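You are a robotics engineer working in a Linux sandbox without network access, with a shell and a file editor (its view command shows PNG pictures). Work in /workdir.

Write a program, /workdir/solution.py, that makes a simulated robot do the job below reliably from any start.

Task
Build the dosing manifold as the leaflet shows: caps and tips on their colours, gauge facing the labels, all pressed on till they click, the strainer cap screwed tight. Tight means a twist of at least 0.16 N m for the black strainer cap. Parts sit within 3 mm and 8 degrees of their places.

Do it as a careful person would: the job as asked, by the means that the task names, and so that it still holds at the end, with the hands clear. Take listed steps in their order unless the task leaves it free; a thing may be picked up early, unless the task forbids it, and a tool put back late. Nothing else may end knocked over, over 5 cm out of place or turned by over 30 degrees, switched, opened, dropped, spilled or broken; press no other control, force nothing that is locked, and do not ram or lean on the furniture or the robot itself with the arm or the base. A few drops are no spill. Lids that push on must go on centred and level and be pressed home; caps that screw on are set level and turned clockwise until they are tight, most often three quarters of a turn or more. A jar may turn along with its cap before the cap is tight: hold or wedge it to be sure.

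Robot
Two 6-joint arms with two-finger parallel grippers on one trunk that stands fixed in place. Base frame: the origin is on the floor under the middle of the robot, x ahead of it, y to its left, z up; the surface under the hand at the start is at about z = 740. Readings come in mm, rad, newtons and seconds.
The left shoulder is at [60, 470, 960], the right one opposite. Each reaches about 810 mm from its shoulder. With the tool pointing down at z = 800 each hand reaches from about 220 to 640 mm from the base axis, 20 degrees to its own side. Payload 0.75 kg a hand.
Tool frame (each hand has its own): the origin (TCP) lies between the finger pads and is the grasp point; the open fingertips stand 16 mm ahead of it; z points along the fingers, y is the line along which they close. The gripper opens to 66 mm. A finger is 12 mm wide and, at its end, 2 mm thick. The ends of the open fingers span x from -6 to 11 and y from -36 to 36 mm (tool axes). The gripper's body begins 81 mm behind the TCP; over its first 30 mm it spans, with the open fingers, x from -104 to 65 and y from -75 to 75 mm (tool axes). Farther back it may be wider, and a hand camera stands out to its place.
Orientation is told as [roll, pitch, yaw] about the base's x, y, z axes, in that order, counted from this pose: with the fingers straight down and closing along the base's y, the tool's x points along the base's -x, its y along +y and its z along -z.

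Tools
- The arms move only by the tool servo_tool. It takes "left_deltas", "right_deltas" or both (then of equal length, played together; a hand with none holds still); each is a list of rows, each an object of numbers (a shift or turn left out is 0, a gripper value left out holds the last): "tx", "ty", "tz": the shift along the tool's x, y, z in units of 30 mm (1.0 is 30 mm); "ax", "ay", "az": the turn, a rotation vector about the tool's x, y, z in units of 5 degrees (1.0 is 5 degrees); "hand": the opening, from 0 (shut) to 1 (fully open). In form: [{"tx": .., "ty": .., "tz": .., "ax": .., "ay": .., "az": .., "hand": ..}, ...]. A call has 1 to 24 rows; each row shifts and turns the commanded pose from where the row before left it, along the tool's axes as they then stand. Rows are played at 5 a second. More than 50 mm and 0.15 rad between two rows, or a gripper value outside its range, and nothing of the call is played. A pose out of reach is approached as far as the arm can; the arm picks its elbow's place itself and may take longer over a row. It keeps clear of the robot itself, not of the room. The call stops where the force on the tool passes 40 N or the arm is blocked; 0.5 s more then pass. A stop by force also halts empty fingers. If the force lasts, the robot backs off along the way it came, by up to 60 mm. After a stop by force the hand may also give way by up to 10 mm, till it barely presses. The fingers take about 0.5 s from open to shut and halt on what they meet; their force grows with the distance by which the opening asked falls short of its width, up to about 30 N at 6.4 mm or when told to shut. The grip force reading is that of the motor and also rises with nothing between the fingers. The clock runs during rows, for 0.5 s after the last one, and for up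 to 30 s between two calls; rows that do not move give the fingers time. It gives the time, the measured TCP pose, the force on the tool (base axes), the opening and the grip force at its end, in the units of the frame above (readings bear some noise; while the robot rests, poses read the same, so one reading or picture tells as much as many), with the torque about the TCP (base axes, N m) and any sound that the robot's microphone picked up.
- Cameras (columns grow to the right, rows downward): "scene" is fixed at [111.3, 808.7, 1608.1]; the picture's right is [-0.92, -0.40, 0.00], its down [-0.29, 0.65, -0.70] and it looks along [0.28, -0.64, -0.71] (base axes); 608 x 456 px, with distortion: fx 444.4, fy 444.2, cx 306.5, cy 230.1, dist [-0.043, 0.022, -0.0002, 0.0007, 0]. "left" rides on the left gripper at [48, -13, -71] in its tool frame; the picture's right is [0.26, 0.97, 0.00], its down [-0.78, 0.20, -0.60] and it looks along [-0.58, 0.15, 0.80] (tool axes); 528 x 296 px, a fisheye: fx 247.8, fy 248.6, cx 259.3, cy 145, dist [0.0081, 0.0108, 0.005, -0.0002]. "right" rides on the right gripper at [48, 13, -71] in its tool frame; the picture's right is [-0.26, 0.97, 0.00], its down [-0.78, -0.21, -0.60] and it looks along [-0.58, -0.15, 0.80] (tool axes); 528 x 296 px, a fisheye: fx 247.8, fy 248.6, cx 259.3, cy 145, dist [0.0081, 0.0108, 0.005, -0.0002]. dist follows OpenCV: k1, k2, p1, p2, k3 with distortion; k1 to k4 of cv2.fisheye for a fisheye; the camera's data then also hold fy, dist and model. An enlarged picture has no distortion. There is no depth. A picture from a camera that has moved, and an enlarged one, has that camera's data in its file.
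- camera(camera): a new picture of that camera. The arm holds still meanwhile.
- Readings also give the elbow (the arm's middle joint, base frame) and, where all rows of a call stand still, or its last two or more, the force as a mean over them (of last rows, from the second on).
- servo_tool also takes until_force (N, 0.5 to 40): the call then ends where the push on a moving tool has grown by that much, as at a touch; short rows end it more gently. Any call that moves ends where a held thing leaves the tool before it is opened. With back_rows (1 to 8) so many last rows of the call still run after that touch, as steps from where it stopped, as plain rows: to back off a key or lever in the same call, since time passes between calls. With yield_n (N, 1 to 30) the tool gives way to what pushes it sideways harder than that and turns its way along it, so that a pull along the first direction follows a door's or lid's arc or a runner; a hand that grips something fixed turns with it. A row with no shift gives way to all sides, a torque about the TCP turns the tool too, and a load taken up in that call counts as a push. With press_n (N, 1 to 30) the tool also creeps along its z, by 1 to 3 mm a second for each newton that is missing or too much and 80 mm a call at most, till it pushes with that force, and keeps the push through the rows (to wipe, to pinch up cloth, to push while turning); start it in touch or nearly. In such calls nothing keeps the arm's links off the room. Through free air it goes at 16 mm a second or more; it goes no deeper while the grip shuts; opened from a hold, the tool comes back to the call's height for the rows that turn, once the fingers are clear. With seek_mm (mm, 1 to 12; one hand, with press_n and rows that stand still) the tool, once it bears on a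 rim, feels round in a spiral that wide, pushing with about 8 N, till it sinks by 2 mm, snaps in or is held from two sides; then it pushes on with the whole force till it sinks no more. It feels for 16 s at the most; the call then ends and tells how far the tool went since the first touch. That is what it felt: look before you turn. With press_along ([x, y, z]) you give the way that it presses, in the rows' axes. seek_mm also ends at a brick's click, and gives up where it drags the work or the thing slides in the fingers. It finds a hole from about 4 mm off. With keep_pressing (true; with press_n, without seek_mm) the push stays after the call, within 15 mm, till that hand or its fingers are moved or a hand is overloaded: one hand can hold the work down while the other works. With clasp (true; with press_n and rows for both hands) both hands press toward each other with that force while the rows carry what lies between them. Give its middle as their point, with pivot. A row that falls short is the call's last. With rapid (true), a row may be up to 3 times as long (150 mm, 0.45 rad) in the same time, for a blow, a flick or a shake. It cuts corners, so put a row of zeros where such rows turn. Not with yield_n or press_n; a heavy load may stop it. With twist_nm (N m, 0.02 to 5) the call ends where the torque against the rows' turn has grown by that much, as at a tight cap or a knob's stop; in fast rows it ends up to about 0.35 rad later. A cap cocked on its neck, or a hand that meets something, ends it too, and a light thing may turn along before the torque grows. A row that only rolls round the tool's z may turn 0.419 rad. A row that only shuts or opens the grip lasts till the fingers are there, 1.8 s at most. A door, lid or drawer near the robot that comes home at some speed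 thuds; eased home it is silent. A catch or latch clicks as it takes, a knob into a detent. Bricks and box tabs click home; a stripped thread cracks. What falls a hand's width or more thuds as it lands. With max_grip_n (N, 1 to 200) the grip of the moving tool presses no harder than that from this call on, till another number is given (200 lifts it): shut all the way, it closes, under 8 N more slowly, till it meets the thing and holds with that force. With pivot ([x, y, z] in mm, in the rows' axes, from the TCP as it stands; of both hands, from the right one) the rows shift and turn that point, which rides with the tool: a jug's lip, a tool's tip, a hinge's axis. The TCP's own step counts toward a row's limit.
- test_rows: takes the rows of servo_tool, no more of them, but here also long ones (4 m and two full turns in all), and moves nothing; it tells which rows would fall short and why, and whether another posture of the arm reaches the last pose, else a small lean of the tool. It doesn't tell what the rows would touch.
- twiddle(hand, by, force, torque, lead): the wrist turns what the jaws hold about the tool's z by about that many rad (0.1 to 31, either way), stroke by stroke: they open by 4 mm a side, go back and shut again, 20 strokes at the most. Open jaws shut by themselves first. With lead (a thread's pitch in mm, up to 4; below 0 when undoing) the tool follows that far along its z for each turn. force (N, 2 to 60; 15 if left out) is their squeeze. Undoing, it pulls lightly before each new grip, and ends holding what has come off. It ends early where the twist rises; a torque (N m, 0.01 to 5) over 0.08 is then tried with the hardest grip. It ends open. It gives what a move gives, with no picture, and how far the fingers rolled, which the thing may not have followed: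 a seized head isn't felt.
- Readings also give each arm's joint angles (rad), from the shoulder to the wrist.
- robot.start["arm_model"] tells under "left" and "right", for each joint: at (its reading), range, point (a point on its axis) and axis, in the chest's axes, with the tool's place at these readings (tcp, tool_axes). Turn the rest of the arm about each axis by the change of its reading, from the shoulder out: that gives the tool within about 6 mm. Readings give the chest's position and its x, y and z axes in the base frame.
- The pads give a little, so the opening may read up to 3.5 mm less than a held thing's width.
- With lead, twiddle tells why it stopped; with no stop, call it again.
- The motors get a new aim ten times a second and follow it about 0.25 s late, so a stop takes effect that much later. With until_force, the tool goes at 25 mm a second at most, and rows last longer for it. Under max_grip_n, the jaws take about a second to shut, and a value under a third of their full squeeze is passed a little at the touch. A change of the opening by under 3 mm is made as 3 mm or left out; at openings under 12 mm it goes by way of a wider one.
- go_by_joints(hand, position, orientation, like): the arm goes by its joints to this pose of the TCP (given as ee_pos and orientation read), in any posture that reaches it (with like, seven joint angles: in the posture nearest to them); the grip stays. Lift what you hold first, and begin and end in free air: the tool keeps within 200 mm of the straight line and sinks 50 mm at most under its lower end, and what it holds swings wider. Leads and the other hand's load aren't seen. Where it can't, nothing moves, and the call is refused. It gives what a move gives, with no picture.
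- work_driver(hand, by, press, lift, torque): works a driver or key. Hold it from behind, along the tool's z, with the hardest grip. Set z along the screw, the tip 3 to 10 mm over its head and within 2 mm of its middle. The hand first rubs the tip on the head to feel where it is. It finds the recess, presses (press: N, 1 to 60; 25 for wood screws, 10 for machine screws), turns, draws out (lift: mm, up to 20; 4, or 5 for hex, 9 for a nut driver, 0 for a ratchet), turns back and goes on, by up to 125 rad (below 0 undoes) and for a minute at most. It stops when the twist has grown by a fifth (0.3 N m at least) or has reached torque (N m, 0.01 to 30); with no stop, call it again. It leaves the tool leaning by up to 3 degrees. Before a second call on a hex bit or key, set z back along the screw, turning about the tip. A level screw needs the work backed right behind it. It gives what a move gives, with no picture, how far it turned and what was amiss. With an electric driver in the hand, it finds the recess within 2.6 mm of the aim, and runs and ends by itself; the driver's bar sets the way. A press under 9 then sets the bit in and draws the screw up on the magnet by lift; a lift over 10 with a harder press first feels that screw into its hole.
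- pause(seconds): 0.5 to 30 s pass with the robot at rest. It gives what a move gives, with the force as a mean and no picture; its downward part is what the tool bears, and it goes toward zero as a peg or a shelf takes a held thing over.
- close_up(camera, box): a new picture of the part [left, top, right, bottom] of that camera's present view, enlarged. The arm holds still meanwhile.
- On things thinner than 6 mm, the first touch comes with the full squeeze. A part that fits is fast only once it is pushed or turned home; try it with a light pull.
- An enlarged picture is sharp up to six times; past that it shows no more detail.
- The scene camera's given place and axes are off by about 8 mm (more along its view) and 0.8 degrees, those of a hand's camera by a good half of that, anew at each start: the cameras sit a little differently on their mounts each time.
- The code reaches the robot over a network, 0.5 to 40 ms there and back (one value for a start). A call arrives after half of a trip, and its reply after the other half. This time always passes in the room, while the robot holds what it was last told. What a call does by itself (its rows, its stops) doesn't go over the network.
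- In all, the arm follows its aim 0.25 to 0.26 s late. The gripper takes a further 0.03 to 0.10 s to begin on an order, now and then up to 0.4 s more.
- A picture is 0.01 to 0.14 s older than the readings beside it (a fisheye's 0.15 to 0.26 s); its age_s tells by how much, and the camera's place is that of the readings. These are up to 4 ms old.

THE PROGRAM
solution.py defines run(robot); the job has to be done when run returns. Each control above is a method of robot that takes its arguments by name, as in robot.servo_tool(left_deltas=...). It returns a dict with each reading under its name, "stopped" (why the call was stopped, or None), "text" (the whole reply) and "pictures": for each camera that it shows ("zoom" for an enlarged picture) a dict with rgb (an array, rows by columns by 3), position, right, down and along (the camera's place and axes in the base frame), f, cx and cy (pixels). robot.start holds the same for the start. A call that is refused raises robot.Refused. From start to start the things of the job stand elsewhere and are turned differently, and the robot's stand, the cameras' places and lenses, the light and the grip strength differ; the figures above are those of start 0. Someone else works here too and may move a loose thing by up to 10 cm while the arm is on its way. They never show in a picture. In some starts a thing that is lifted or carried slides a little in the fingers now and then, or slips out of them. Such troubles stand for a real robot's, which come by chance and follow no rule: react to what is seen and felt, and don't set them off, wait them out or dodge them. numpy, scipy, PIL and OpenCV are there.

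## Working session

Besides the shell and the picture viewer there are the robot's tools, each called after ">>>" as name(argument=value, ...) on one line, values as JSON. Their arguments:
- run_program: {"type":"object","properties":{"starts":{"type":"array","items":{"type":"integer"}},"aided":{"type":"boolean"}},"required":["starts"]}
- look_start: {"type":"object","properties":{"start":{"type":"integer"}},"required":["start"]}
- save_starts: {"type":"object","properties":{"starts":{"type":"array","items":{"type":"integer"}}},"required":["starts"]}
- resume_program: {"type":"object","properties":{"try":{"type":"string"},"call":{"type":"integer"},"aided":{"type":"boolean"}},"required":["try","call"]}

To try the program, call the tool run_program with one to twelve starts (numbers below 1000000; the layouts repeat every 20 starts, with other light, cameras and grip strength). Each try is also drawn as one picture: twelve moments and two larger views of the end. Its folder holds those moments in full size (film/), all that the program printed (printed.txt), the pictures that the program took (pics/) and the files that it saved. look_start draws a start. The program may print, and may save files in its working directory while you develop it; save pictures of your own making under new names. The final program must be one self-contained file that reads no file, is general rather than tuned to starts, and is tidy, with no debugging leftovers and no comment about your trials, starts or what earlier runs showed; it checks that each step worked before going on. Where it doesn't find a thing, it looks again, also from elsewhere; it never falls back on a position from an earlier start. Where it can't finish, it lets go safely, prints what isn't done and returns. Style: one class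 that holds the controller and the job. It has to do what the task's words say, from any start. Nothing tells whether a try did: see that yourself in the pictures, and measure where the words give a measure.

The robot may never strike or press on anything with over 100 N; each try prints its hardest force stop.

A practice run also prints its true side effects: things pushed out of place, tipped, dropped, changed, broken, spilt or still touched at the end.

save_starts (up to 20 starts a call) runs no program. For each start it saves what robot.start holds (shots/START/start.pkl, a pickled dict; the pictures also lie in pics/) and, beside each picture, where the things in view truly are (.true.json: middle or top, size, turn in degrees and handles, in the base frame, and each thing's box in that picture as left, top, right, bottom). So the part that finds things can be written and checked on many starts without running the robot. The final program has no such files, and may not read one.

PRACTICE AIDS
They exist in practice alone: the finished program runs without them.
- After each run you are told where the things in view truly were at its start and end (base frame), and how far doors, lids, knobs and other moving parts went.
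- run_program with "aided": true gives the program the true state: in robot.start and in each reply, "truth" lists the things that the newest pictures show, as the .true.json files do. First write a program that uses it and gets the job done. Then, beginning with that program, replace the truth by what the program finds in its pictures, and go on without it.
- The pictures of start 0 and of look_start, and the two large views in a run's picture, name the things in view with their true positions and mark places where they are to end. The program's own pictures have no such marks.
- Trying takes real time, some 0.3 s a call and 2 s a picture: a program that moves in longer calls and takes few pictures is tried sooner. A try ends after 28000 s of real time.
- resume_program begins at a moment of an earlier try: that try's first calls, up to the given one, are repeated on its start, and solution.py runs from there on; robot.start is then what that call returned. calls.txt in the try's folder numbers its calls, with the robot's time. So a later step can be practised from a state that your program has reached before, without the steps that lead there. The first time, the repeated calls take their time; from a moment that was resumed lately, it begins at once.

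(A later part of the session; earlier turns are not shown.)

```bash
cd /workdir/dev; cat p1_geometry.py p2_vision.py
```

```text
"""Builds the dosing manifold with two arms, guided by models fitted to the cameras' pictures.

Lengths are in mm, poses are 4 x 4 matrices. The world frame is the base frame as the
manifold was first seen in it; each hand is tied to that frame by looking at the manifold.
"""
from types import SimpleNamespace as Record

import cv2
import numpy as np
from scipy.spatial.transform import Rotation


# ---------------------------------------------------------------- poses and arm kinematics

UP = np.array([0., 0., 1.])
FINGERS_DOWN = np.diag([-1., 1., -1.])
WRIST = 199.8
ARM_LINKS = [((0, 0, 1), (0, 0, 0)), ((0, 1, 0), (60, 0, 300)), ((0, 1, 0), (0, 0, 200)),
             ((0, 0, 1), (0, 0, 100)), ((0, 1, 0), (0, 0, 0)), ((0, 0, 1), (0, 0, WRIST))]


def norm(v):
    return np.linalg.norm(v, axis=-1)


def unit(v):
    return v / np.maximum(norm(v), 1e-12)[..., None]


def turn(vector):
    return cv2.Rodrigues(np.array(vector, float))[0]


def turn_vector(rotation):
    return Rotation.from_matrix(rotation).as_rotvec()


def angle_between(a, b):
    return np.degrees(np.arccos(np.clip(unit(a) @ unit(b), -1, 1)))


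def frame(position=(0, 0, 0), rotation=np.eye(3)):
    pose = np.eye(4)
    pose[:3, :3], pose[:3, 3] = rotation, position
    return pose


def inverse(pose):
    return frame(-pose[:3, :3].T @ pose[:3, 3], pose[:3, :3].T)


def moved(pose, points):
    return np.asarray(points, float) @ pose[:3, :3].T + pose[:3, 3]


def shifted(pose, shift):
    return frame(shift) @ pose


def raised(pose, height):
    return shifted(pose, height * UP)


def turned_about(point, vector):
    rotation = turn(vector)
    return frame(point - rotation @ point, rotation)


def levelled(pose):
    return frame(pose[:3, 3], turn(np.arctan2(pose[1, 0], pose[0, 0]) * UP))


def upright(pose):
    return pose[2, 2] > .9


def between(start, end, share):
    spin = turn_vector(start[:3, :3].T @ end[:3, :3])
    return frame(start[:3, 3] + share * (end[:3, 3] - start[:3, 3]), start[:3, :3] @ turn(share * spin))


def leaning(heading, lean):
    """Tool axes with the fingers leaning from straight down toward the heading (degrees)."""
    return turn(np.radians(heading) * UP) @ turn([0, -np.radians(lean), 0]) @ FINGERS_DOWN


def forward(joints, shoulder):
    """Tool pose and Jacobian of an arm."""
    rotation, point, axes, points = np.eye(3), shoulder, [], []
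    for angle, (axis, link) in zip(joints, ARM_LINKS):
        axes.append(rotation @ axis)
        points.append(point)
        rotation = rotation @ turn(angle * np.array(axis))
        point = point + rotation @ link
    return frame(point, rotation), np.c_[np.cross(axes, point - np.array(points)), axes].T


def backward(pose, shoulder):
    """Joint angles for a tool pose, with the elbow up."""
    wrist = moved(pose, [0, 0, -WRIST]) - shoulder
    upper, span = np.hypot(60, 300), np.clip(norm(wrist), 60, 605)
    waist, slope = np.arctan2(wrist[1], wrist[0]), np.arctan2(norm(wrist[:2]), wrist[2])
    lift = slope - np.arccos((upper ** 2 + span ** 2 - 300 ** 2) / (2 * upper * span)) - np.arctan2(60, 300)
    forearm = slope + np.arccos((300 ** 2 + span ** 2 - upper ** 2) / (600 * span))
    rest = (turn(waist * UP) @ turn([0, forearm, 0])).T @ pose[:3, :3]
    return np.array([waist, lift, forearm - lift, np.arctan2(rest[1, 2], rest[0, 2]),
                     np.arccos(np.clip(rest[2, 2], -1, 1)), np.arctan2(rest[2, 1], -rest[2, 0])])


def trailing(joints):
    """By how much the commands lead the joints (rad): the part due to weight, and that due to friction."""
    sink = forward(joints, np.zeros(3))[1][2]
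    elbow, wrist = sink[2] - sink[1], 300 * np.sin(joints[1] + joints[2])
    upper = elbow + .8 * wrist + .3 * (-sink[2] - wrist)
    lower = wrist + .375 * (-sink[2] - wrist)
    sag = np.array([0, -.0462 * upper, -.0256 * lower, .03 * sink[3], .03 * sink[4], 0])
    return sag / 1000, np.array([1.2, 1.8 + .0266 * abs(upper), 6.1, 1.7, 2.6, 2.1]) / 1000


# ---------------------------------------------------------------- edge models and fitting
# An edge point is a row: place (3), tangent (3), outward direction (3), cue (3). The cue is
# the way in which log brightness and the two log colour ratios change outward; zero means any.

OPPONENT = np.array([[1, 1, 1] / np.sqrt(3), [1, -1, 0] / np.sqrt(2), [1, 1, -2] / np.sqrt(6)])
DARK, LIGHT, ANY = np.array([1., 0, 0]), np.array([-1., 0, 0]), np.zeros(3)
SIGHT = 480.  # farther off, a part is too small to be told


def opponent(rgb):
    return np.log(np.asarray(rgb, np.float32) + 15) @ OPPONENT.T.astype(np.float32)


TINT = {name: -unit(opponent(rgb) * [0, 1, 1]) for name, rgb in dict(
    red=(200, 40, 40), yellow=(225, 185, 35), blue=(35, 90, 200), green=(40, 150, 70),
    brass=(170, 120, 30), teal=(20, 110, 100)).items()}


def line(start, end, outward, cue, count):
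    start, end = np.array(start, float), np.array(end, float)
    along = (np.arange(count)[:, None] + .5) / count
    return np.c_[start + along * (end - start), np.tile(np.r_[unit(end - start), outward, cue], (count, 1))]


def rim(eye, radius, height, near, far, count=40):
    """A level circle; its halves toward and away from the eye have their own cue, or None."""
    angle = (np.arange(count) + .5) * 2 * np.pi / count
    outward = np.c_[np.cos(angle), np.sin(angle), 0 * angle]
    points = radius * outward + height * UP
    front = ((eye - points) * outward).sum(1) > 0
    cues = np.where(front[:, None], ANY if near is None else near, ANY if far is None else far)
    keep = np.where(front, near is not None, far is not None)
    return np.c_[points, -outward[:, 1], outward[:, 0], 0 * angle, outward, cues][keep]


def bevel(eye, r0, z0, r1, z1, cue):
    """The far outline of a bevelled top: its lower rim where the bevel shows, else its upper one."""
    def shows(rows):
        return ((eye - rows[:, :3]) * ((z1 - z0) * rows[:, 6:9] + (r0 - r1) * UP)).sum(1) > 0
    low, high = rim(eye, r0, z0, None, cue), rim(eye, r1, z1, None, cue)
    return np.vstack([low[shows(low)], high[~shows(high)]])


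def wall(eye, r0, z0, r1, z1, cue, count=10):
    """The two outlines of an upright cone or cylinder."""
    cosine = (r0 + (r1 - r0) / (z1 - z0) * (eye[2] - z0)) / max(norm(eye[:2]), 1e-6)
    rows = [np.zeros((0, 12))]
    for side in (-1, 1) if abs(cosine) < 1 else ():
        angle = np.arctan2(eye[1], eye[0]) + side * np.arccos(cosine)
        outward = np.array([np.cos(angle), np.sin(angle), 0])
        rows.append(line(r0 * outward + z0 * UP, r1 * outward + z1 * UP, outward, cue, count))
    return np.vstack(rows)


def silhouette(eye, profile, cue):
    """The outline and the creases of a turned body, given as pairs of radius and height, seen from anywhere."""
    rows = [wall(eye, *low, *high, cue) for low, high in zip(profile, profile[1:]) if high[1] - low[1] > 5]
    corners = np.array([(0, profile[0][1]), *profile, (0, profile[-1][1])])
    for corner, steps in zip(profile, zip(np.diff(corners, axis=0), np.diff(corners, axis=0)[1:])):
        ring = rim(eye, *corner, ANY, ANY)
        normals = unit(np.array([rise * ring[:, 6:9] - widening * UP for widening, rise in steps]))
        shows = ((eye - ring[:, :3]) * normals).sum(-1) > 0
        ring[:, 6:9], ring[shows.sum(0) == 1, 9:] = unit(normals.sum(0)), cue
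        rows.append(ring[shows.any(0)])
    return np.vstack(rows)


def hidden(points, eye, solids):
    """Which points upright cylinders (rows of x, y, radius, bottom, top) hide from the eye."""
    x, y, radius, bottom, top = np.array(solids, float).reshape(-1, 5).T
    ray = (eye - points)[:, :, None]
    dx, dy = points[:, :1] - x, points[:, 1:2] - y
    a = ray[:, 0] ** 2 + ray[:, 1] ** 2 + 1e-9
    b = dx * ray[:, 0] + dy * ray[:, 1]
    root = np.sqrt(np.maximum(b * b - a * (dx * dx + dy * dy - (radius - .12) ** 2), 0))
    rise = np.where(abs(ray[:, 2]) < 1e-9, 1e-9, ray[:, 2])
    low, high = (bottom + .05 - points[:, 2:]) / rise, (top - .05 - points[:, 2:]) / rise
    enter = np.maximum(np.maximum((-b - root) / a, np.minimum(low, high)), 0)
    leave = np.minimum(np.minimum((-b + root) / a, np.maximum(low, high)), 1)
    return (leave > enter).any(1)


def placed(pose, edges):
    rotation = pose[:3, :3].T
    return np.c_[moved(pose, edges[:, :3]), edges[:, 3:6] @ rotation, edges[:, 6:9] @ rotation, edges[:, 9:]]


def camera_pose(picture):
    axes = np.c_[picture['right'], picture['down'], picture['along']]
    return frame(picture['position'], Rotation.from_matrix(axes).as_matrix())


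def make_view(picture, pose):
    """A picture with the world pose of its camera and a mask for what blocks the view."""
    rgb = cv2.GaussianBlur(picture['rgb'].astype(np.float32), (0, 0), .7)
    return Record(lens=picture, pose=pose, rgb=rgb, blocked=np.zeros(rgb.shape[:2], np.uint8), blurred={})


def pixels(view, points):
    lens = view.lens
    x, y, z = np.moveaxis(moved(inverse(view.pose), points), -1, 0)
    radius = np.hypot(x, y) + 1e-12
    k = lens.get('dist')
    if lens.get('model') == 'fisheye':
        t = np.arctan2(radius, z)
        scale = t * (1 + k[0] * t ** 2 + k[1] * t ** 4 + k[2] * t ** 6 + k[3] * t ** 8) / radius
    else:
        scale = 1 / np.maximum(z, 1.)
        if k is not None:
            square = np.minimum((radius * scale) ** 2, 1.5)
            scale = scale * (1 + k[0] * square + k[1] * square ** 2)
    return np.stack([lens['f'] * x * scale + lens['cx'], lens.get('fy', lens['f']) * y * scale + lens['cy']], -1)


def blocked_by(view, *hulls):
    """The view with the convex hulls of some sets of points masked out."""
    mask = np.zeros_like(view.blocked)
    for points in hulls:
        corners = np.rint(np.clip(pixels(view, points), -9000, 9000)).astype(np.int32)
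        cv2.fillConvexPoly(mask, cv2.convexHull(corners), 1)
    return Record(**{**vars(view), 'blocked': view.blocked | cv2.dilate(mask, np.ones((7, 7), np.uint8))})


def in_sight(view, spots, margin=4):
    height, width = view.blocked.shape
    u, v = np.moveaxis(np.rint(spots).astype(int), -1, 0)
    inside = (u >= margin) & (u < width - margin) & (v >= margin) & (v < height - margin)
    return inside & (view.blocked[np.clip(v, 0, height - 1), np.clip(u, 0, width - 1)] == 0)


def outline(view, pose, model):
    """The model's edge points that the view shows, with their pixels and outward normals there."""
    edges = model(moved(inverse(pose), view.pose[:3, 3]))
    world = placed(pose, edges)
    spots = pixels(view, world[:, :3])
    tangent = pixels(view, world[:, :3] + .1 * world[:, 3:6]) - spots
    outward = pixels(view, world[:, :3] + .1 * world[:, 6:9]) - spots
    normals = unit(np.c_[tangent[:, 1], -tangent[:, 0]])
    normals *= np.where((normals * outward).sum(1) < 0, -1, 1)[:, None]
    keep = in_sight(view, spots)
    return edges[keep], spots[keep], normals[keep]


def sample(image, spots):
    rows = spots.astype(np.float32).reshape(len(spots), -1, 2)
    values = cv2.remap(image, rows, None, cv2.INTER_LINEAR, borderMode=cv2.BORDER_REPLICATE)
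    return values.reshape(spots.shape[:-1] + image.shape[2:])


def edge_strength(change, cues):
    return np.where(cues.any(-1), np.maximum((change * cues).sum(-1), 0), .7 * norm(change))


def match(view, spots, normals, cues, reach):
    """For each edge point, how far along its normal the picture's edge lies, and how clear that is."""
    offsets = np.arange(-int(2.5 * reach + 4), int(2.5 * reach + 4) + .1, .5)
    across = np.array([-1.2, 0, 1.2])[:, None] * np.c_[-normals[:, 1], normals[:, 0]][:, None, None]
    rgb = sample(view.rgb, (spots[:, None] + offsets[:, None] * normals[:, None])[:, :, None] + across).mean(2)
    logs, offsets, rows = opponent(rgb), offsets[2:-2], np.arange(len(spots))
    strength = edge_strength((logs[:, 4:] - logs[:, :-4]) / 2, cues[:, None])
    peaks = (strength >= np.roll(strength, 1, 1)) & (strength > np.roll(strength, -1, 1))
    merit = peaks * (strength / (strength + .06)) ** 2 * np.exp(-.5 * (offsets / (1.3 * reach)) ** 2)
    best = merit[:, 3:-3].argmax(1) + 3
    clarity = peaks[rows, best] * np.clip((strength[rows, best] - .012) / .04, 0, 1)
    # The logarithm draws an edge toward its dark side, so its place is taken from the plain values.
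    change = rgb[:, 4:] - rgb[:, :-4]
    slope = (change * change[rows, best][:, None]).sum(-1)
    best = best - 2 + slope[rows[:, None], best[:, None] + np.arange(-2, 3)].argmax(1)
    before, top, after = (slope[rows, best + k] for k in (-1, 0, 1))
    between = np.clip(.5 * (before - after) / np.minimum(before - 2 * top + after, -1e-9), -1, 1)
    return offsets[best] + .5 * between, clarity


def fit(views, pose, model, spread, reach, pivot=np.zeros(3), grain=.3):
    """Moves a model onto the edges in the views.

    spread gives how well the pose is known (shift in mm, then turn in rad, about the pivot, all
    in the model's axes), reach how far off its edges may be, grain how true to shape they are (mm).
    Returns the pose, the share of the edge points that were found, and their number.
    """
    prior, total = np.diag(1 / np.array(spread, float) ** 2), np.zeros(6)
    for part in (1, .6, .35, .2, .1, 0):
        matches = []
        for view in views:
            edges, spots, normals = outline(view, pose, model)
            if len(edges):
                scale = view.lens['f'] / np.median(norm(moved(pose, edges[:, :3]) - view.pose[:3, 3]))
                width = max(1.2, .4 * grain * scale, part * reach * scale)
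                offsets, clarity = match(view, spots, normals, edges[:, 9:], width)
                matches.append((view, edges[:, :3], spots + offsets[:, None] * normals, normals, clarity,
                                max(.35, grain * scale / 4, width / 3), max(1., grain * scale)))
        if sum(len(entry[1]) for entry in matches) < 8:
            return pose, 0., 0
        for _ in range(3):
            stiffness, pull, found = prior.copy(), -prior @ total, []
            for view, points, targets, normals, clarity, noise, tolerance in matches:
                world = moved(pose, points)
                spots = pixels(view, world)
                misses = ((targets - spots) * normals).sum(1)
                slopes = ((pixels(view, world + .01 * pose[:3, :3].T[:, None]) - spots) * normals).sum(-1).T / .01
                slopes = np.c_[slopes, np.cross(points - pivot, slopes)]
                weights = clarity / (1 + (misses / noise) ** 2) / (2 * noise) ** 2
                stiffness += slopes.T @ (slopes * weights[:, None])
                pull += slopes.T @ (weights * misses)
                found.append(clarity * (abs(misses) < tolerance))
            step = np.linalg.solve(stiffness, pull)
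            total += step
            pose = pose @ frame(step[:3]) @ turned_about(pivot, step[3:])
    found = np.concatenate(found)
    return pose, found.mean(), len(found)


def score_shifts(view, pose, model, shifts, blur):
    """How well the model's edges agree with the view at each of many shifts of its pose."""
    edges, _, normals = outline(Record(**{**vars(view), 'blocked': 0 * view.blocked}), pose, model)
    if len(edges) < 8:
        return np.zeros(len(shifts))
    every = max(1, len(edges) // 90)
    points, normals, cues = moved(pose, edges[::every, :3]), normals[::every], edges[::every, 9:]
    sigma = max(.8, round(2 * blur * view.lens['f'] / np.median(norm(points - view.pose[:3, 3]))) / 2)
    if sigma not in view.blurred:
        view.blurred[sigma] = cv2.GaussianBlur(opponent(view.rgb), (0, 0), sigma)
    logs, spots = view.blurred[sigma], pixels(view, points[:, None] + shifts)
    step = 1.2 * sigma * normals[:, None]
    strength = edge_strength(sample(logs, spots + step) - sample(logs, spots - step), cues[:, None])
    seen = in_sight(view, spots)
    return (seen * strength / (strength + .2)).sum(0) / np.maximum(seen.sum(0), .6 * len(points))


def grid(reach, step, axes):
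    """Shifts on a square grid along two axes."""
    ticks = np.arange(-np.ceil(reach / step), np.ceil(reach / step) + .1) * step
    return np.stack(np.meshgrid(ticks, ticks), -1).reshape(-1, 2) @ np.asarray(axes, float)


def search(view, poses, model, reach, step):
    """The best of some poses, each tried at all shifts across the line of sight."""
    best = (-1, poses[0])
    for pose in poses:
        shifts = grid(reach, step, view.pose[:3, :2].T)
        scores = score_shifts(view, pose, model, shifts, .6 * step)
        if scores.max() > best[0]:
            best = (scores.max(), shifted(pose, shifts[scores.argmax()]))
    return best[1]


def sweep(view, rest, model):
    """Pairs of score and pose of a model in each patch of the view's nearer ground, given how it rests at the origin."""
    shifts, found = grid(18, 2, np.eye(2, 3)), []
    cells = grid(SIGHT, 38, np.eye(2, 3)) + [*view.pose[:2, 3], 0]
    points = cells + rest[:3, 3]
    for cell in cells[in_sight(view, pixels(view, points), -25) & (norm(points - view.pose[:3, 3]) < SIGHT)]:
        scores = score_shifts(view, shifted(rest, cell), model, shifts, 1.1)
        found.append((scores.max(), shifted(rest, cell + shifts[scores.argmax()])))
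    return found


def likeness(rgb, tint):
    """How much colours are of a tint, from 0 to 1."""
    chroma = opponent(rgb)[..., 1:]
    along = -chroma @ tint[1:]
    return np.clip(along / .5, 0, 1) * np.clip((along / (norm(chroma) + 1e-6) - .85) / .1, 0, 1)
```

```bash
cd /workdir/dev; cat p3_models.py
```

```text
# ---------------------------------------------------------------- the kit and the hand
# A part's origin is the middle of its foot. The manifold's is the middle of its top face,
# with the labels toward -x and the water inlet toward +y.

BLOCK_HEIGHT = 40.
BLOCK_HALF_SIZE = np.array([46., 140.])
LINES = dict(red=56., yellow=0., blue=-56., green=-112.)
INLET = 112.
INLET_NUT = (0, 152, 16, -8)
FRONT_ROW, BACK_ROW = -23., 23.
DIAL = frame([0, 0, 48], turn([0, -np.pi / 2, 0]))
CASE_HALF_DEPTH = 8.8
PINCH, FINGERTIP = np.array([4.3, 0, 11.]), np.array([9.8, 0, 16.])


def shape_of(kind, colour=None):
    """Sizes and edges of a part, and the heights of its foot on the way onto the manifold.

    grip: where it is pinched. clear: the top of what stands at its place. inside: below this
    it is past the rim. seat: where it is home. holder: radius and height of its stand.
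    shade: the range of its brightness against that of a picture. rims, walls and top are its
    edges as it stands; profile, cue and bore (the hole in its foot) serve for any other view.
    """
    tint, teal, brass = TINT.get(colour, DARK), TINT['teal'], TINT['brass']
    shapes = dict(
        insert=dict(
            radius=10.5, height=33, grip=28.5, clear=20, inside=16, seat=2, holder=(12.6, 9), shade=(.45, 9),
            rims=[(8.1, .9, ANY, None), (8.15, 4.5, DARK, None), (8.15, 6.55, LIGHT, None),
                  (8.15, 11.6, DARK, None), (8.15, 13.7, LIGHT, None), (9.95, 33, LIGHT, None),
                  (2.97, 32.3, None, DARK)],
            walls=[(8.05, 1, 8.05, 17, ANY), (10.5, 18.2, 10.5, 32.3, ANY)], top=(10.5, 32.3, 9.95, 33, ANY),
            profile=[(8, .3), (8, 18), (10.5, 18), (10.5, 32.7)], cue=ANY, bore=3,
            solids=[(7.9, 1, 18.2), (10.5, 18.2, 32.2)]),
        cap=dict(
            radius=17, height=41, grip=25, clear=35, inside=15, seat=0, holder=None, shade=(0, 9),
            rims=[(16.5, 0, tint, None), (16.5, 38.7, ANY, None), (14.7, 41, ANY, None)],
            walls=[(16.87, 0, 16.87, 38.7, tint)], top=(16.6, 38.7, 14.7, 41, tint),
            profile=[(16.7, 0), (16.7, 38.7), (14.7, 41)], cue=tint, bore=12.7, solids=[(16.3, 0, 38.7)]),
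        tip=dict(
            radius=7.5, height=26, grip=11.5, clear=16, inside=11.5, seat=4, holder=None, shade=(0, 9),
            rims=[(7.47, 0, tint, None), (7.47, 16, LIGHT, tint), (5.42, 18, DARK, None), (2.97, 26, LIGHT, tint)],
            walls=[(7.47, 0, 7.47, 16, tint), (5.42, 18.01, 2.97, 26, ANY)], top=None,
            profile=[(7.47, 0), (7.47, 16), (5.42, 18), (2.97, 26)], cue=tint, bore=3.3,
            solids=[(7.47, 0, 16), (5.42, 16, 18), (3.8, 18, 22), (2.97, 22, 26)]),
        strainer=dict(
            radius=9.1, height=32, grip=26.5, clear=16, inside=11.5, seat=0, holder=None, shade=(.2, 1.5),
            rims=[(9.1, .5, teal, None), (9.1, 3.9, -teal, None), (9.1, 14.2, teal, None),
                  (9.1, 17.5, -teal, None), (9.1, 27.85, teal, None), (9.1, 31.2, -teal, None),
                  (8, 32, LIGHT, None)],
            walls=[(9.05, 4, 9.05, 28, ANY)], top=(9.1, 31.2, 8, 32, ANY),
            profile=[(9.1, .3), (9.1, 31.5)], cue=ANY, bore=7.5, solids=[(9.05, 0, 31.2)]),
        lid=dict(
            radius=18, height=38, grip=26, clear=32, inside=11.5, seat=0, holder=None, shade=(0, .6),
            rims=[(17.42, 0, DARK, None), (17.42, 35.8, ANY, None), (15.55, 38, ANY, None)],
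            walls=[(17.6, 0, 17.6, 35.8, DARK)], top=(17.5, 35.8, 15.55, 38, ANY),
            profile=[(17.5, 0), (17.5, 35.8), (15.55, 38)], cue=DARK, bore=13.3, solids=[(17.2, 0, 35.8)]),
        gauge=dict(
            radius=20, height=68, grip=48, clear=16, inside=11.5, seat=4, holder=(13.5, 14), shade=None,
            rims=[(8.5, 0, brass, None)], walls=[(8.5, 0, 8.5, 25, brass)], top=None,
            profile=[(8.5, 0), (8.5, 25)], cue=brass, bore=3.3, solids=[(8.5, 0, 28)]))
    return Record(kind=kind, colour=colour, round=kind != 'gauge', male=kind in ('insert', 'strainer'),
                  grain=.5 if kind in ('cap', 'lid') else .3, **shapes[kind])


def kit():
    """The parts in the leaflet's order, each with its place on the manifold.

    A part is loose, held, set on its fitting or home. It is fast once it has clicked or is tight.
    """
    insert = shape_of('insert')
    rows = [(f'insert for the {line} socket', insert, BACK_ROW, y) for line, y in LINES.items()]
    rows += [(f'{line} cap', shape_of('cap', line), BACK_ROW, y) for line, y in LINES.items()]
    rows += [(f'{line} tip', shape_of('tip', line), FRONT_ROW, y) for line, y in LINES.items()]
    rows += [('strainer', shape_of('strainer'), FRONT_ROW, INLET), ('strainer cap', shape_of('lid'), FRONT_ROW, INLET),
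             ('gauge', shape_of('gauge'), BACK_ROW, INLET)]
    return [Record(name=name, shape=shape, station=np.array([x, y, 0.]), state='loose', fast=False, fallen=False,
                   pose=None, quality=0., last=None) for name, shape, x, y in rows]


def middle(shape, pose):
    return moved(pose, shape.height / 2 * UP)


def resting(shape, heading=0, tilt=0):
    """A part's pose on the ground at the origin, with its top tipped by right angles toward a heading (degrees)."""
    height = shape.height / 2 if tilt % 180 == 0 else shape.radius if shape.round else CASE_HALF_DEPTH
    rotation = turn(np.radians(heading) * UP) @ turn([0, np.radians(tilt), 0])
    return frame(height * UP, rotation) @ frame(-shape.height / 2 * UP)


def ways_to_rest(shape, fallen):
    rests = [resting(shape, heading) for heading in ([0] if shape.round else range(0, 360, 30))]
    if fallen:
        rests += [resting(shape, heading, tilt) for heading in range(0, 360, 20) for tilt in (90, -90)[:2 - shape.round]]
        rests += [resting(shape, 0, 180)] * shape.round
    return rests


def turned_edges(eye, rims, walls):
    return np.vstack([rim(eye, *entry) for entry in rims] + [wall(eye, *entry) for entry in walls])


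def part_model(shape, pose, sunk_in=None):
    """Edges of a part in about this pose, less those hidden by a ring (radius, height) that it stands in."""
    rings = [(sunk_in[0], -5, sunk_in[1])] if sunk_in and upright(pose) else []
    solids = [(0, 0, *solid) for solid in shape.solids + rings]

    def edges(eye):
        if upright(pose) and eye[2] > shape.height + 10:
            rows = [turned_edges(eye, shape.rims, shape.walls)] + ([bevel(eye, *shape.top)] if shape.top else [])
        else:
            rows = [silhouette(eye, shape.profile, shape.cue)] + [rim(eye, shape.bore, 0, ANY, ANY)] * int(eye[2] < -10)
        rows = np.vstack(rows)
        rows = rows[~hidden(rows[:, :3], eye, solids)]
        if shape.round:
            return rows
        eye = moved(inverse(DIAL), eye)
        dial, face = LIGHT if eye[2] > 15 else None, np.sign(eye[2]) * CASE_HALF_DEPTH
        case = turned_edges(eye, [(17.68, 9.55, dial, dial, 56), (20, face, None, DARK), (20, -face, DARK, None)],
                            [(20, -8, 20, 8, DARK)])
        rows = np.vstack([placed(inverse(DIAL), rows), case])
        return placed(DIAL, rows[~hidden(rows[:, :3], eye, [(0, 0, 19.9, -8.6, 8.6)])])
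    return edges


def fit_part(view, pose, shape, sunk_in, shift, tilt, reach=1.2):
    """Fits a part whose place and tilt are known within so many mm and rad."""
    spread = [shift] * 3 + [tilt, tilt, 1e-4 if shape.round else .12]
    return fit([view], pose, part_model(shape, pose, sunk_in), spread, reach, shape.grip * UP, shape.grain)


def fit_mounted(view, seat, shape):
    """The pose and quality of a part that stands on its fitting, however high over its seat."""
    model = part_model(shape, seat, (12.5, shape.clear - shape.seat + 1) if shape.male else None)
    spread = [.4, .4, 3, .02, .02, 1e-4 if shape.round else .2]
    fits = [fit([view], raised(seat, height), model, spread, 1.2, grain=shape.grain)[:2]
            for height in np.arange(0, shape.inside - shape.seat, 2.5)]
    return max(fits, key=lambda entry: entry[1] - .01 * (entry[0][2, 3] - seat[2, 3]))


def part_hulls(shape, pose):
    """Point sets whose convex hulls cover a part."""
    angle = np.linspace(0, 2 * np.pi, 20)
    circle = np.c_[np.cos(angle), np.sin(angle), 0 * angle]
    drums = [(pose, *solid) for solid in shape.solids] + ([] if shape.round else [(pose @ DIAL, 20, -9, 9)])
    return [moved(at, np.vstack([(radius + .7) * circle + z * UP for z in (bottom - .7, top + 2)]))
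            for at, radius, bottom, top in drums]


def has_colour(view, pose, shape):
    """Whether what the camera sees of a part has the part's colour."""
    if not shape.round:
        sight = unit(moved(inverse(pose @ DIAL), view.pose[:3, 3]))
        face = moved(pose @ DIAL, grid(8, 4, np.eye(2, 3)) + np.sign(sight[2]) * CASE_HALF_DEPTH * UP)
        pale = np.median(sample(view.rgb, pixels(view, face))) > .5 * np.percentile(view.rgb, 70)
        return abs(sight[2]) < .15 or pale == (sight[2] > 0)
    toward = unit(moved(inverse(pose), view.pose[:3, 3]) * [1, 1, 0])
    radius, bottom, top = max(shape.solids)
    points = [radius * turn(angle * UP) @ toward + z * UP for angle in (-.6, 0, .6)
              for z in np.linspace(bottom, top, 7)[2:-1]]
    if shape.colour:
        points += [.6 * shape.solids[-1][0] * turn(angle * UP) @ toward + shape.height * UP for angle in range(6)]
    rgb = sample(view.rgb, pixels(view, moved(pose, points)))
    if shape.colour:
        return np.percentile(likeness(rgb, TINT[shape.colour]), 75) > .3
    rgb = np.median(rgb, 0)
    return norm(opponent(rgb)[1:]) < .3 and shape.shade[0] < rgb.mean() / np.percentile(view.rgb, 70) < shape.shade[1]


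def best_first(found):
    return sorted(found, key=lambda entry: -entry[0])


def distinct(found, shape):
    """Pairs of quality and pose, best first, without those that repeat a better one."""
    found = best_first(found)
    return [entry for k, entry in enumerate(found)
            if all(norm(middle(shape, entry[1]) - middle(shape, other)) > 1.6 * shape.radius for _, other in found[:k])]


def detect(view, shape, rests):
    """The parts of a shape that a view shows, resting in one of some ways, as pairs of quality and pose."""
    swept = [entry for rest in rests for entry in sweep(view, rest, part_model(shape, rest, shape.holder))]
    found = []
    for _, pose in best_first(swept)[:7 + len(rests)]:
        pose, quality, count = fit_part(view, pose, shape, shape.holder, 3, .01 if upright(pose) else .15, 2)
        edges = part_model(shape, pose, shape.holder)(moved(inverse(pose), view.pose[:3, 3]))
        quality *= min(1, count / len(edges) / .85)
        if quality > .6 and has_colour(view, pose, shape):
            found.append((quality, pose))
    return found


def fittings():
    """The sockets, pins and the port on the manifold: x, y, rims, walls, solids."""
    def pin(tint, radius):
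        return ([(radius, 0, tint, None), (radius, 3.7, LIGHT, tint), (3.04, 4.1, DARK, None, 16),
                 (1.97, 16.1, LIGHT, ANY, 16)], [(3.04, 5, 3.04, 13, ANY, 5)], [(radius - .1, 0, 3.6), (2.95, 0, 14)])
    brass = TINT['brass']
    rows = [(BACK_ROW, INLET, *pin(brass, 9.18)),
            (FRONT_ROW, INLET, [(12.95, .75, brass, None), (12.3, 16.1, LIGHT, ANY), (9.6, 15.4, None, DARK),
                                (10.27, 16.1, DARK, None)], [(12.95, 1, 12.95, 15, brass)], [(12.9, 0, 15.2)])]
    for colour, y in LINES.items():
        tint = TINT[colour]
        rows += [(FRONT_ROW, y, *pin(tint, 9.3)),
                 (BACK_ROW, y, [(19.5, .17, tint, tint, 56), (12.37, .17, -tint, None), (12.37, 19.3, LIGHT, None),
                                (8.55, 19.5, DARK, DARK)], [(12.37, 1, 12.37, 18, DARK - tint)], [(12.3, 0, 19.2)])]
    return rows


def manifold_model(mounted=()):
    """Edges of the manifold's fittings, less those hidden by the parts on it."""
    rows = fittings()
    solids = [(x, y, *solid) for x, y, _, _, drums in rows for solid in drums]
    for part in mounted:
        x, y, seat = *part.station[:2], part.shape.seat
        solids += [(x, y, radius + .6, seat + bottom - 1, seat + top + 2) for radius, bottom, top in part.shape.solids]
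        solids += [] if part.shape.round else [(x, y, 20, seat + 28, seat + 68)]

    def edges(eye):
        points = np.vstack([placed(frame([x, y, 0]), turned_edges(eye - [x, y, 0], rims, walls))
                            for x, y, rims, walls, _ in rows])
        return points[~hidden(points[:, :3], eye, solids)]
    return edges


def spot_manifold(view, height):
    """A rough pose of the manifold from the pattern of its coloured rings, or None."""
    ground = grid(450, 3, np.eye(2, 3)) + [*view.pose[:2, 3], height]
    size = int(np.sqrt(len(ground)))
    spots = pixels(view, ground).reshape(size, size, 2)
    rgb, seen = sample(view.rgb, spots), in_sight(view, spots)
    maps = {colour: np.sqrt(np.minimum(cv2.GaussianBlur(likeness(rgb, TINT[colour]) * seen, (0, 0), 3) / .25, 1))
            for colour in LINES}
    best = (.5, None)
    for spin in np.radians(np.arange(0, 360, 4)):
        rotation = turn(spin * UP)
        scores = np.mean([np.roll(maps[colour], np.rint(rotation @ [x, y, 0] / -3).astype(int)[1::-1], (0, 1))
                          for colour, y in LINES.items() for x in (FRONT_ROW, BACK_ROW)], 0)
        if scores.max() > best[0]:
            best = (scores.max(), frame(ground[scores.argmax()], rotation))
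    return best[1]


def fit_manifold(views, pose, mounted, focus, rough):
    """The manifold's pose in some views from a guess, or None."""
    model, sight = manifold_model(mounted), unit(pose[:3, 3] - views[0].pose[:3, 3])
    if rough:
        poses = [shifted(pose, depth * sight) @ frame(rotation=turn(spin * UP))
                 for depth in (-20, 0, 20) for spin in (-.1, -.05, 0, .05, .1)]
        pose = search(views[0], poses, model, 50, 2.5)
        pose = fit(views, pose, model, [15, 15, 15, .06, .06, .06], 5)[0]
        pose = fit(views, pose, model, [8, 8, 8, .04, .04, .04], 2.5)[0]
    best = fit(views, pose, model, [4, 4, 4, .012, .012, .012], 1.5, focus)
    if best[2] < 130 and not rough:
        # So few edges tell little of its distance and tilt: the guess has to count for more.
        best = fit(views, pose, model, [.7, .7, .7, .002, .002, .002], 1.5, focus)
    elif best[1] < .6:
        pose = search(views[0], [shifted(pose, depth * sight) for depth in (-5, 0, 5)], model, 10, 1.2)
        best = max(best, fit(views, pose, model, [4, 4, 4, .015, .015, .015], 1.5, focus), key=lambda f: f[1])
    return best[0] if best[1] > .45 and best[2] > (130 if rough else 12) else None


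def finger_model(opening):
    rows = []
    for side in (-1, 1):
        y = side * opening / 2
        rows += [line([0, y, 16], [-16.47, y + side * 4.52, -30], [-1, -3 * side, 0], DARK, 24),
                 line([9.8, y, 16], [0, y, 16], [0, -3 * side, 1], DARK, 8),
                 line([9.64, y + side * 2, 16], [19.12, y + side * 21.7, -30], [1, 0, 0], DARK, 24)[:16]]
    return lambda eye: np.vstack(rows)


def finger_hulls(tool, opening):
    corners = np.array([[0, 0, 16], [9.8, 0, 16], [9.7, 2, 16], [-22, 6, -45], [19, 6, -45], [22, 28, -45],
                        [-22, 28, -45]]) + [0, opening / 2, 0]
    return [moved(tool, corners * [1, side, 1]) for side in (-1, 1)]


def hand_spheres(opening, camera):
    """Spheres (x, y, z, radius in the tool frame) that outline the hand."""
    rows = []
    for back in np.linspace(0, 1.8, 14):
        for x in np.linspace(-16.5 * back, 9.8 + 9.3 * back, 4):
            rows += [(x, side * (opening / 2 + y), 16 - 46 * back, 0) for side in (-1, 1)
                     for y in (4.5 * back, 2 + 19.7 * back)]
    rows += [(x, y, -91, 10) for x in np.linspace(-94, 25, 5) for y in np.linspace(-65, 65, 5)]
    return np.array(rows + [(*(camera + [7, 0, -9]), 17)])


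def ways_to_hold(shape, leans, on_top=False):
    """Pairs of cost and of a part's pose in the tool frame, between the fingers or under their tips."""
    holds = []
    for lean in leans:
        for heading in [0] if shape.round else range(-180, 180, 6):
            axes = leaning(heading, lean)
            if not shape.round:
                closing = unit(np.cross(axes[:, 2], DIAL[:3, 2]) + 1e-3 * axes[:, 1])
                closing *= np.copysign(1, closing @ axes[:, 1])
                axes = Rotation.from_matrix(np.c_[np.cross(closing, axes[:, 2]), closing, axes[:, 2]]).as_matrix()
            # The strainer cap is turned with the whole length of the pads.
            contact = FINGERTIP if on_top else PINCH * (shape.kind != 'lid' or not 0 <= lean < 10)
            place = (shape.height if on_top else shape.grip) * UP - axes @ contact
            if abs(axes[2, 1]) < .7:
                holds.append((.1 * abs(lean) + .03 * abs(heading), inverse(frame(place, axes))))
    return sorted(holds, key=lambda entry: entry[0])
```

```bash
cd /workdir/dev; cat p4_arm.py
```

```text
# ---------------------------------------------------------------- the job

FAST, SLOW, CREEP = 36., 6., 2.5                                  # mm in a row
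STIFFNESS = np.array([55., 250., 250., 11., 80., 12.])            # N m / rad of each joint
REACH, FULL_REACH = 592., 598.                                    # mm from shoulder to wrist
LOWEST_LIFT = 1.215                                               # rad of the shoulder
WIDE_BOX, GAP_BOX = [110, 0, 406, 296], [172, 0, 348, 176]
BENCH = 745.
LOOKOUTS = [(530, -150), (530, -320), (530, 20), (530, 190)]
MIDWAY = (350., 0.)
OPEN = 66.
SPINS = np.array([frame(rotation=turn(angle * UP)) for angle in np.radians(range(0, 360, 6))])
THREAD_LEAD, STROKE, FIRM_TWIST = 2., 2.6, .3                     # mm in a turn, rad, N m


class ManifoldBuilder:
    """Holds the arms' controller, what has been seen of the kit, and the steps of the job."""

    def __init__(self, robot):
        self.robot = robot
        self.reading = robot.start
        self.arms = [self.new_arm('left', 1), self.new_arm('right', -1)]
        self.parts = kit()
        self.manifold = None
        self.holders = []
        self.spots = []
        self.clicked = False

    def new_arm(self, side, sign):
        arm = Record(side=side, sign=sign, lens=self.reading['pictures'][side], part=None, hold=None, site=None,
                     shoulder=np.array(self.reading['chest position']) + [60, sign * 470, 0],
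                     drift=20., camera_error=np.eye(4),
                     offsets=np.zeros(6), shift=np.zeros(3), doubt=np.diag([.03 ** 2] * 6 + [15. ** 2] * 3))
        arm.command = self.read_pose(arm)
        arm.camera = inverse(arm.command) @ camera_pose(arm.lens)
        return arm

    # ------------------------------------------------------------ where an arm is, and moving it

    def read(self, arm, name):
        return np.array(self.reading[f'{arm.side}_{name}'], float)

    def read_pose(self, arm):
        rotation = Rotation.from_euler('xyz', self.read(arm, 'orientation')).as_matrix()
        return frame(self.read(arm, 'ee_pos'), rotation @ FINGERS_DOWN)

    def joints(self, arm):
        return backward(self.read_pose(arm), arm.shoulder)

    def tool(self, arm):
        """Where the tool truly is, by the readings and the errors seen so far."""
        return forward(self.joints(arm) + arm.offsets, arm.shoulder + arm.shift)[0]

    def solve(self, arm, tool):
        """The joint readings at which the tool truly has this pose."""
        return backward(tool, arm.shoulder + arm.shift) - arm.offsets

    def calibrate(self, arm, seen):
        """Kalman update of the joints' offsets and the arm's shift from a tool pose that was seen."""
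        arm.doubt += np.diag([.003 ** 2] * 6 + [1.] * 3)
        for _ in range(3):
            tool, jacobian = forward(self.joints(arm) + arm.offsets, arm.shoulder + arm.shift)
            slopes = np.c_[jacobian, np.eye(6, 3)]
            noise = np.diag([.05 ** 2] * 3 + [.0005 ** 2] * 3)
            gain = arm.doubt @ slopes.T @ np.linalg.inv(slopes @ arm.doubt @ slopes.T + noise)
            step = gain @ np.r_[seen[:3, 3] - tool[:3, 3], turn_vector(seen[:3, :3] @ tool[:3, :3].T)]
            arm.offsets, arm.shift = arm.offsets + step[:6], arm.shift + step[6:]
        arm.doubt -= gain @ slopes @ arm.doubt

    def holding_command(self, arm):
        """The command that just bears the arm's weight where it is, as it stands after a stop."""
        joints = self.joints(arm)
        return forward(joints + trailing(joints)[0], arm.shoulder)[0]

    def call(self, control, **arguments):
        """Uses one of the robot's controls, keeps its readings and listens for a click."""
        self.reading = control(**arguments)
        self.clicked |= 'heard: snap' in self.reading['text']

    def emptied(self, arm):
        return arm.part is not None and self.read(arm, 'width') < .5 * arm.part.shape.radius

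    def play(self, arm, commands, opening=None):
        """Leads the commanded pose through some poses and lets the arm settle. Returns False after a stop."""
        rows, poses = [], [arm.command]
        for goal in commands + 3 * commands[-1:]:
            whole = inverse(poses[-1]) @ goal
            for left in range(int(max(norm(whole[:3, 3]), 340 * norm(turn_vector(whole[:3, :3]))) / 48) + 1, 0, -1):
                poses.append(between(poses[-1], goal, 1 / left))
                step = inverse(poses[-2]) @ poses[-1]
                values = np.r_[step[:3, 3] / 30, np.degrees(turn_vector(step[:3, :3])) / 5].round(6)
                rows.append(dict(zip(('tx', 'ty', 'tz', 'ax', 'ay', 'az'), values.tolist())))
        if opening is not None:
            rows[0]['hand'] = float(min(opening / OPEN, 1))
        for first in range(0, len(rows), 24):
            self.call(self.robot.servo_tool, **{f'{arm.side}_deltas': rows[first:first + 24]})
            arm.command = poses[min(first + 24, len(rows))]
            if self.reading['stopped']:
                arm.command, arm.drift = self.holding_command(arm), 20.
            if self.emptied(arm):
                raise RuntimeError('it slipped out of the fingers')
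            if self.reading['stopped']:
                return False
        return True

    def move(self, arm, *poses, step=FAST, push=None, opening=None):
        """Moves the tool straight through true poses, leading each joint by its sag and friction.

        With push (N, downward) the tool is taken to be in touch with something; 0 relaxes it.
        """
        joints, start = self.joints(arm), self.tool(arm)
        ways, commands = np.zeros(6), []
        for end in poses:
            length = max(norm(end[:3, 3] - start[:3, 3]), 250 * norm(turn_vector(start[:3, :3].T @ end[:3, :3])), 1e-6)
            gone = 0
            while gone < length:
                gone = min(length, gone + min(step, 4 + 2 * gone, 2.5 + .55 * (length - gone)))
                goal = self.solve(arm, between(start, end, gone / length))
                ways, joints = np.where(abs(goal - joints) > 1e-5, np.sign(goal - joints), ways), goal
                sag, friction = trailing(goal)
                if push is not None:
                    jacobian = forward(goal, arm.shoulder)[1]
                    sag = sag - push * jacobian[2] / 1000 / STIFFNESS
                    ways = np.clip(np.linalg.solve(jacobian, [0, 0, -3000, 0, 0, 0]), -1, 1) * (push > 0)
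                commands.append(forward(goal + sag + ways * friction, arm.shoulder)[0])
            start, arm.drift = end, arm.drift + .03 + (length / 120) ** 2
        done = self.play(arm, commands, opening)
        if push is None:
            if not done:
                raise RuntimeError(f'the {arm.side} arm was stopped: {self.reading["stopped"]}')
            # Each row is aimed with some noise, so a miss is only partly put down to the command.
            arm.drift /= 1 + arm.drift
            arm.command = between(arm.command, forward(self.joints(arm) + sag + ways * friction, arm.shoulder)[0], arm.drift)

    def home_in(self, arm, goal, tolerance, point=PINCH, tries=5):
        """Repeats a fine move until a point of the tool is within so many mm of its aim, sideways and in height."""
        for _ in range(tries):
            miss = moved(self.tool(arm), point) - moved(goal, point)
            if norm(miss[:2]) < tolerance[0] and abs(miss[2]) < tolerance[1]:
                return
            self.move(arm, goal, step=SLOW)

    def grip(self, arm, opening):
        self.play(arm, [arm.command], opening)
        self.call(self.robot.pause, seconds=.5)

    # ------------------------------------------------------------ looking

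    def look(self, arm, centre=None, radius=None, box=WIDE_BOX):
        """A view from a hand's camera, enlarged round a point if one is given, with the fingers masked."""
        tool = self.tool(arm)
        if centre is not None:
            camera = Record(lens=arm.lens, pose=tool @ arm.camera_error @ arm.camera)
            half = int(np.clip(arm.lens['f'] * radius / norm(centre - camera.pose[:3, 3]), 40, 148))
            u, v = np.clip(pixels(camera, centre), half, np.array(arm.lens['rgb'].shape[1::-1]) - half).astype(int)
            box = [int(edge) for edge in (u - half, v - half, u + half, v + half)]
        picture = self.robot.close_up(camera=arm.side, box=box)['pictures']['zoom']
        view = make_view(picture, tool @ arm.camera_error @ inverse(self.read_pose(arm)) @ camera_pose(picture))
        return blocked_by(view, *finger_hulls(tool, self.read(arm, 'width')))

    def find_camera_error(self, arm):
        """Finds how the camera sits on the hand from the fingers in its picture."""
        view, tool = self.look(arm), self.tool(arm)
        view.blocked[:] = 0
        model = finger_model(self.read(arm, 'width'))
        pose = search(view, [shifted(tool, depth * view.pose[:3, 2]) for depth in range(-12, 13, 3)], model, 13, .6)
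        pose, quality, _ = fit([view], pose, model, [5, 5, 5, .006, .006, .006], 1.2)
        if quality > .7:
            arm.camera_error = inverse(pose) @ tool @ arm.camera_error
        return quality > .7

    def register(self, arm, views, focus=np.zeros(3), rough=False):
        """Ties the arm, and its views, to the manifold as these views show it."""
        seen = views
        if arm.part:
            seen = [blocked_by(view, *part_hulls(arm.part.shape, self.tool(arm) @ arm.hold)) for view in views]
        pose = fit_manifold(seen, self.manifold, [part for part in self.parts if part.state in ('set', 'home')],
                            focus, rough)
        if pose is None:
            return False
        correction = self.manifold @ inverse(pose)
        self.calibrate(arm, correction @ self.tool(arm))
        for view in views:
            view.pose = correction @ view.pose
        return True

    def see_resting(self, view, part, reach=8.):
        """Refines where a loose part rests and, if it fell, which end is which. Returns whether it is there."""
        shape, guesses, fits = part.shape, [part.pose], []
        if part.fallen and shape.round:
            guesses.append(part.pose @ turned_about(shape.height / 2 * UP, [0, np.pi, 0]))
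        for pose in guesses:
            if upright(pose):
                pose = turned_about(moved(pose, shape.grip * UP), np.cross(pose[:3, 2], UP)) @ pose
            sight = unit(pose[:3, 3] - view.pose[:3, 3])
            pose = search(view, [shifted(pose, depth * sight) for depth in (-reach / 2, 0, reach / 2)],
                          part_model(shape, pose, shape.holder), reach, .8)
            pose, quality, count = fit_part(view, pose, shape, shape.holder, 5, .01 if upright(pose) else .15)
            fits.append((quality * (count > 30) - .05 * len(fits), pose))
        quality, pose = best_first(fits)[0]
        if quality > .5:
            part.pose = pose
        return quality > .5

    def see_held(self, arm, view):
        """Refines how the part sits between the fingers. Returns whether it was made out."""
        shape, tool = arm.part.shape, self.tool(arm)
        best, quality, _ = fit_part(view, tool @ arm.hold, shape, None, 3, .06, 1)
        needed = quality + .1
        for swing in np.radians([0, -10, 10, -20, 20] if quality < .8 else []):
            pose = turned_about(moved(tool, PINCH), swing * tool[:3, 1]) @ tool @ arm.hold
            pose = search(view, [shifted(pose, depth * view.pose[:3, 2]) for depth in (-4, 0, 4)],
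                          part_model(shape, pose), 10, .8)
            pose, share, _ = fit_part(view, pose, shape, None, 3, .06, 1)
            if share > needed:
                best, quality, needed = pose, share, share
        if quality > .45:
            arm.hold = inverse(tool) @ best
        return quality > .45

    # ------------------------------------------------------------ planning

    def station(self, part, height=0.):
        return self.manifold @ frame(part.station + height * UP)

    def obstacles(self, part):
        """All that stands about but the part and its own fitting, as rows of x, y, radius and top."""
        rows = [(*moved(self.manifold, [x, y, 0])[:2], radius, self.manifold[2, 3] + top)
                for x, y, _, _, solids in fittings() for radius, _, top in solids
                if part is None or norm(part.station[:2] - [x, y]) > 1]
        rows += self.holders + [(*moved(self.manifold, [*INLET_NUT[:2], 0])[:2], INLET_NUT[2], self.manifold[2, 3] + INLET_NUT[3])]
        for other in self.parts:
            beneath = part is not None and other.state == 'home' and norm(other.station - part.station) < 1
            if other is not part and other.pose is not None and not beneath:
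                x, y, z = middle(other.shape, other.pose)
                radius, half, slant = other.shape.radius, other.shape.height / 2, norm(other.pose[:2, 2])
                rows.append((x, y, max(radius, np.hypot(radius, half) * slant),
                             z + half * abs(other.pose[2, 2]) + radius * slant))
        return np.array(rows)

    def clearance(self, arm, tool, opening, obstacles):
        spheres = hand_spheres(opening, arm.camera[:3, 3])
        points, radii = moved(tool, spheres[:, :3]), spheres[:, 3]
        local = moved(inverse(self.manifold), points)
        beside = np.c_[norm(points[:, None, :2] - obstacles[:, :2]) - obstacles[:, 2],
                       (abs(local[:, :2]) - BLOCK_HALF_SIZE).max(1)]
        above = np.c_[points[:, 2:] - obstacles[:, 3], local[:, 2]]
        gaps = np.hypot(np.maximum(beside, 0), np.maximum(above, 0)) + np.minimum(np.maximum(beside, above), 0)
        return min((gaps - radii[:, None]).min(), (local[:, 2] + BLOCK_HEIGHT - radii)[radii > 0].min())

    def stretch(self, arm, tool):
        return norm(moved(tool, [0, 0, -WRIST]) - arm.shoulder - arm.shift)

    def bearing(self, arm, point):
        return np.degrees(np.arctan2(*(point - arm.shoulder - arm.shift)[1::-1]))

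    def stance(self, arm, part, at, hold, headroom, reach=REACH):
        """The cost of the best tool pose that has the part, so held, at a pose, and that tool pose or None."""
        shape, obstacles, best = part.shape, None, (np.inf, None)
        spins = SPINS if shape.round else SPINS[:1]
        poses = at @ spins @ inverse(hold)
        asides = abs((np.degrees(np.arctan2(-poses[:, 0, 1], poses[:, 1, 1])) - self.bearing(arm, at[:3, 3]) + 180) % 360 - 180)
        costs = .03 * asides + .1 * np.maximum(asides - 60, 0) + 20 * abs(poses[:, 2, 1]) * shape.round
        for k in np.argsort(costs):
            pose, cost = poses[k], costs[k]
            if cost > best[0] or asides[k] > 115 or pose[2, 2] > -.35 or shape.round and abs(pose[2, 1]) > .25:
                continue
            joints = self.solve(arm, pose)
            stretch = max(self.stretch(arm, pose), self.stretch(arm, raised(pose, headroom)))
            if not 220 < stretch < reach or joints[1] > LOWEST_LIFT or joints[4] > 2.1 or joints[4] * np.cos(joints[3]) < .25:
                continue
            obstacles = self.obstacles(part) if obstacles is None else obstacles
            gap = self.clearance(arm, pose, 2 * shape.radius + 10, obstacles)
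            cost += max(0, 10 - gap) + .1 * max(0, stretch - REACH + 20, 400 * (joints[1] - LOWEST_LIFT) + 20)
            if gap > (1 if reach <= REACH else 0) and cost < best[0]:
                best = (cost, pose)
        return best

    def route(self, part, holds, sites, headroom, reach=REACH):
        """The cheapest way to take a part to one of some sites: its cost, arm, hold and site."""
        best = (np.inf, None, None, None)
        for cost, hold in holds:
            for arm in self.arms:
                taking = cost + (self.stance(arm, part, part.pose, hold, 20)[0] if cost < best[0] else 0)
                for extra, site in sites:
                    if taking + extra < best[0]:
                        total = taking + extra + self.stance(arm, part, site, hold, headroom, reach)[0]
                        best = (total, arm, hold, site) if total < best[0] else best
        return best

    # ------------------------------------------------------------ getting about

    def lowest(self, arm, tool):
        """The height of the lowest point of the hand and of what it holds."""
        spheres = hand_spheres(self.read(arm, 'width'), arm.camera[:3, 3])
        height = (moved(tool, spheres[:, :3])[:, 2] - spheres[:, 3]).min()
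        return min(height, (tool @ arm.hold)[2, 3]) if arm.part else height

    def overhead(self, arm, tool):
        """A pose above this one, clear of everything that stands about and within reach."""
        top = BENCH + 150 if self.manifold is None else self.obstacles(arm.part)[:, 3].max()
        pose = raised(tool, max(0, top + 30 - self.lowest(arm, tool)))
        inward = unit((arm.shoulder - pose[:3, 3]) * [1, 1, 0])
        return shifted(pose, max(0, self.stretch(arm, pose) - FULL_REACH + 4) * inward)

    def travel(self, arm, goal, opening=None):
        """Takes the hand over everything to a pose, with the other arm out of the way."""
        for other in self.arms:
            if other is not arm:
                self.park(other)
        here, above = self.overhead(arm, self.tool(arm)), self.overhead(arm, goal)
        detour = [self.rest_pose(arm)] * int(norm(turn_vector(here[:3, :3].T @ above[:3, :3])) > 1.5)
        self.move(arm, here, *detour, above, opening=opening)
        if not np.allclose(above, goal):
            self.move(arm, goal, step=15)

    def rest_pose(self, arm):
        return frame(arm.shoulder + [240, -arm.sign * 170, -10], leaning(-arm.sign * 35, 0))

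    def park(self, arm):
        if norm(self.tool(arm)[:3, 3] - self.rest_pose(arm)[:3, 3]) > 60:
            self.move(arm, self.overhead(arm, self.tool(arm)), self.rest_pose(arm))

    def wake(self, arm):
        """Brings an arm to its rest pose, high over whatever may stand beside the bench."""
        place, rest = self.tool(arm)[:3, 3], self.rest_pose(arm)
        height = max(place[2], 1170 if abs(place[1]) > 450 else 0) + 1
        self.move(arm, frame([*place[:2], height], FINGERS_DOWN),
                  frame([rest[0, 3], rest[1, 3] + arm.sign * 30, max(height, 1050)], FINGERS_DOWN), rest, opening=OPEN)

    def vantage(self, arm, point, distance):
        """A tool pose from which the camera sees a point in the gap between the fingers, or None."""
        camera = arm.camera_error @ arm.camera
        target = moved(camera, distance * unit(np.array([0, -.25, 1])))
        for share in np.linspace(.2, 1.6, 8):
            axes = leaning(min(share, 1) * self.bearing(arm, point), 12 * share ** 2)
            tool = frame(point - axes @ target, axes)
            if 270 < self.stretch(arm, tool) < REACH:
                return tool
        return None

    def look_over(self, arm, point, distance=330.):
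        """Takes the open hand to where it overlooks a point. Returns whether it got there."""
        tool = self.vantage(arm, np.array(point, float), distance)
        if tool is not None:
            self.travel(arm, tool, OPEN)
        return tool is not None

    def find_manifold(self):
        """Finds the manifold, which sets the world frame, and ties both arms to it."""
        for point in LOOKOUTS:
            arm = self.arms[int(point[1] < 0)]
            if self.manifold is None and self.look_over(arm, [*point, BENCH]):
                view = self.look(arm)
                pose = spot_manifold(view, BENCH + BLOCK_HEIGHT)
                pose = None if pose is None else fit_manifold([view], pose, [], np.zeros(3), True)
                if pose is not None:
                    pose = turned_about(moved(self.tool(arm), -WRIST * UP), np.cross(pose[:3, 2], UP)) @ pose
                    self.manifold = levelled(pose)
                    return all(self.tie_to_manifold(each) for each in sorted(self.arms, key=lambda a: a is not arm))
        return False

    def tie_to_manifold(self, arm):
        """A hand's look at the manifold that shows how far off its readings are."""
        for aside, distance in ((30, 230), (70, 280), (0, 330)):
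            point = self.manifold[:3, 3] + [0, arm.sign * aside, 0]
            if self.look_over(arm, point, distance) and self.register(arm, [self.look(arm)], rough=True):
                return True
        return False
```

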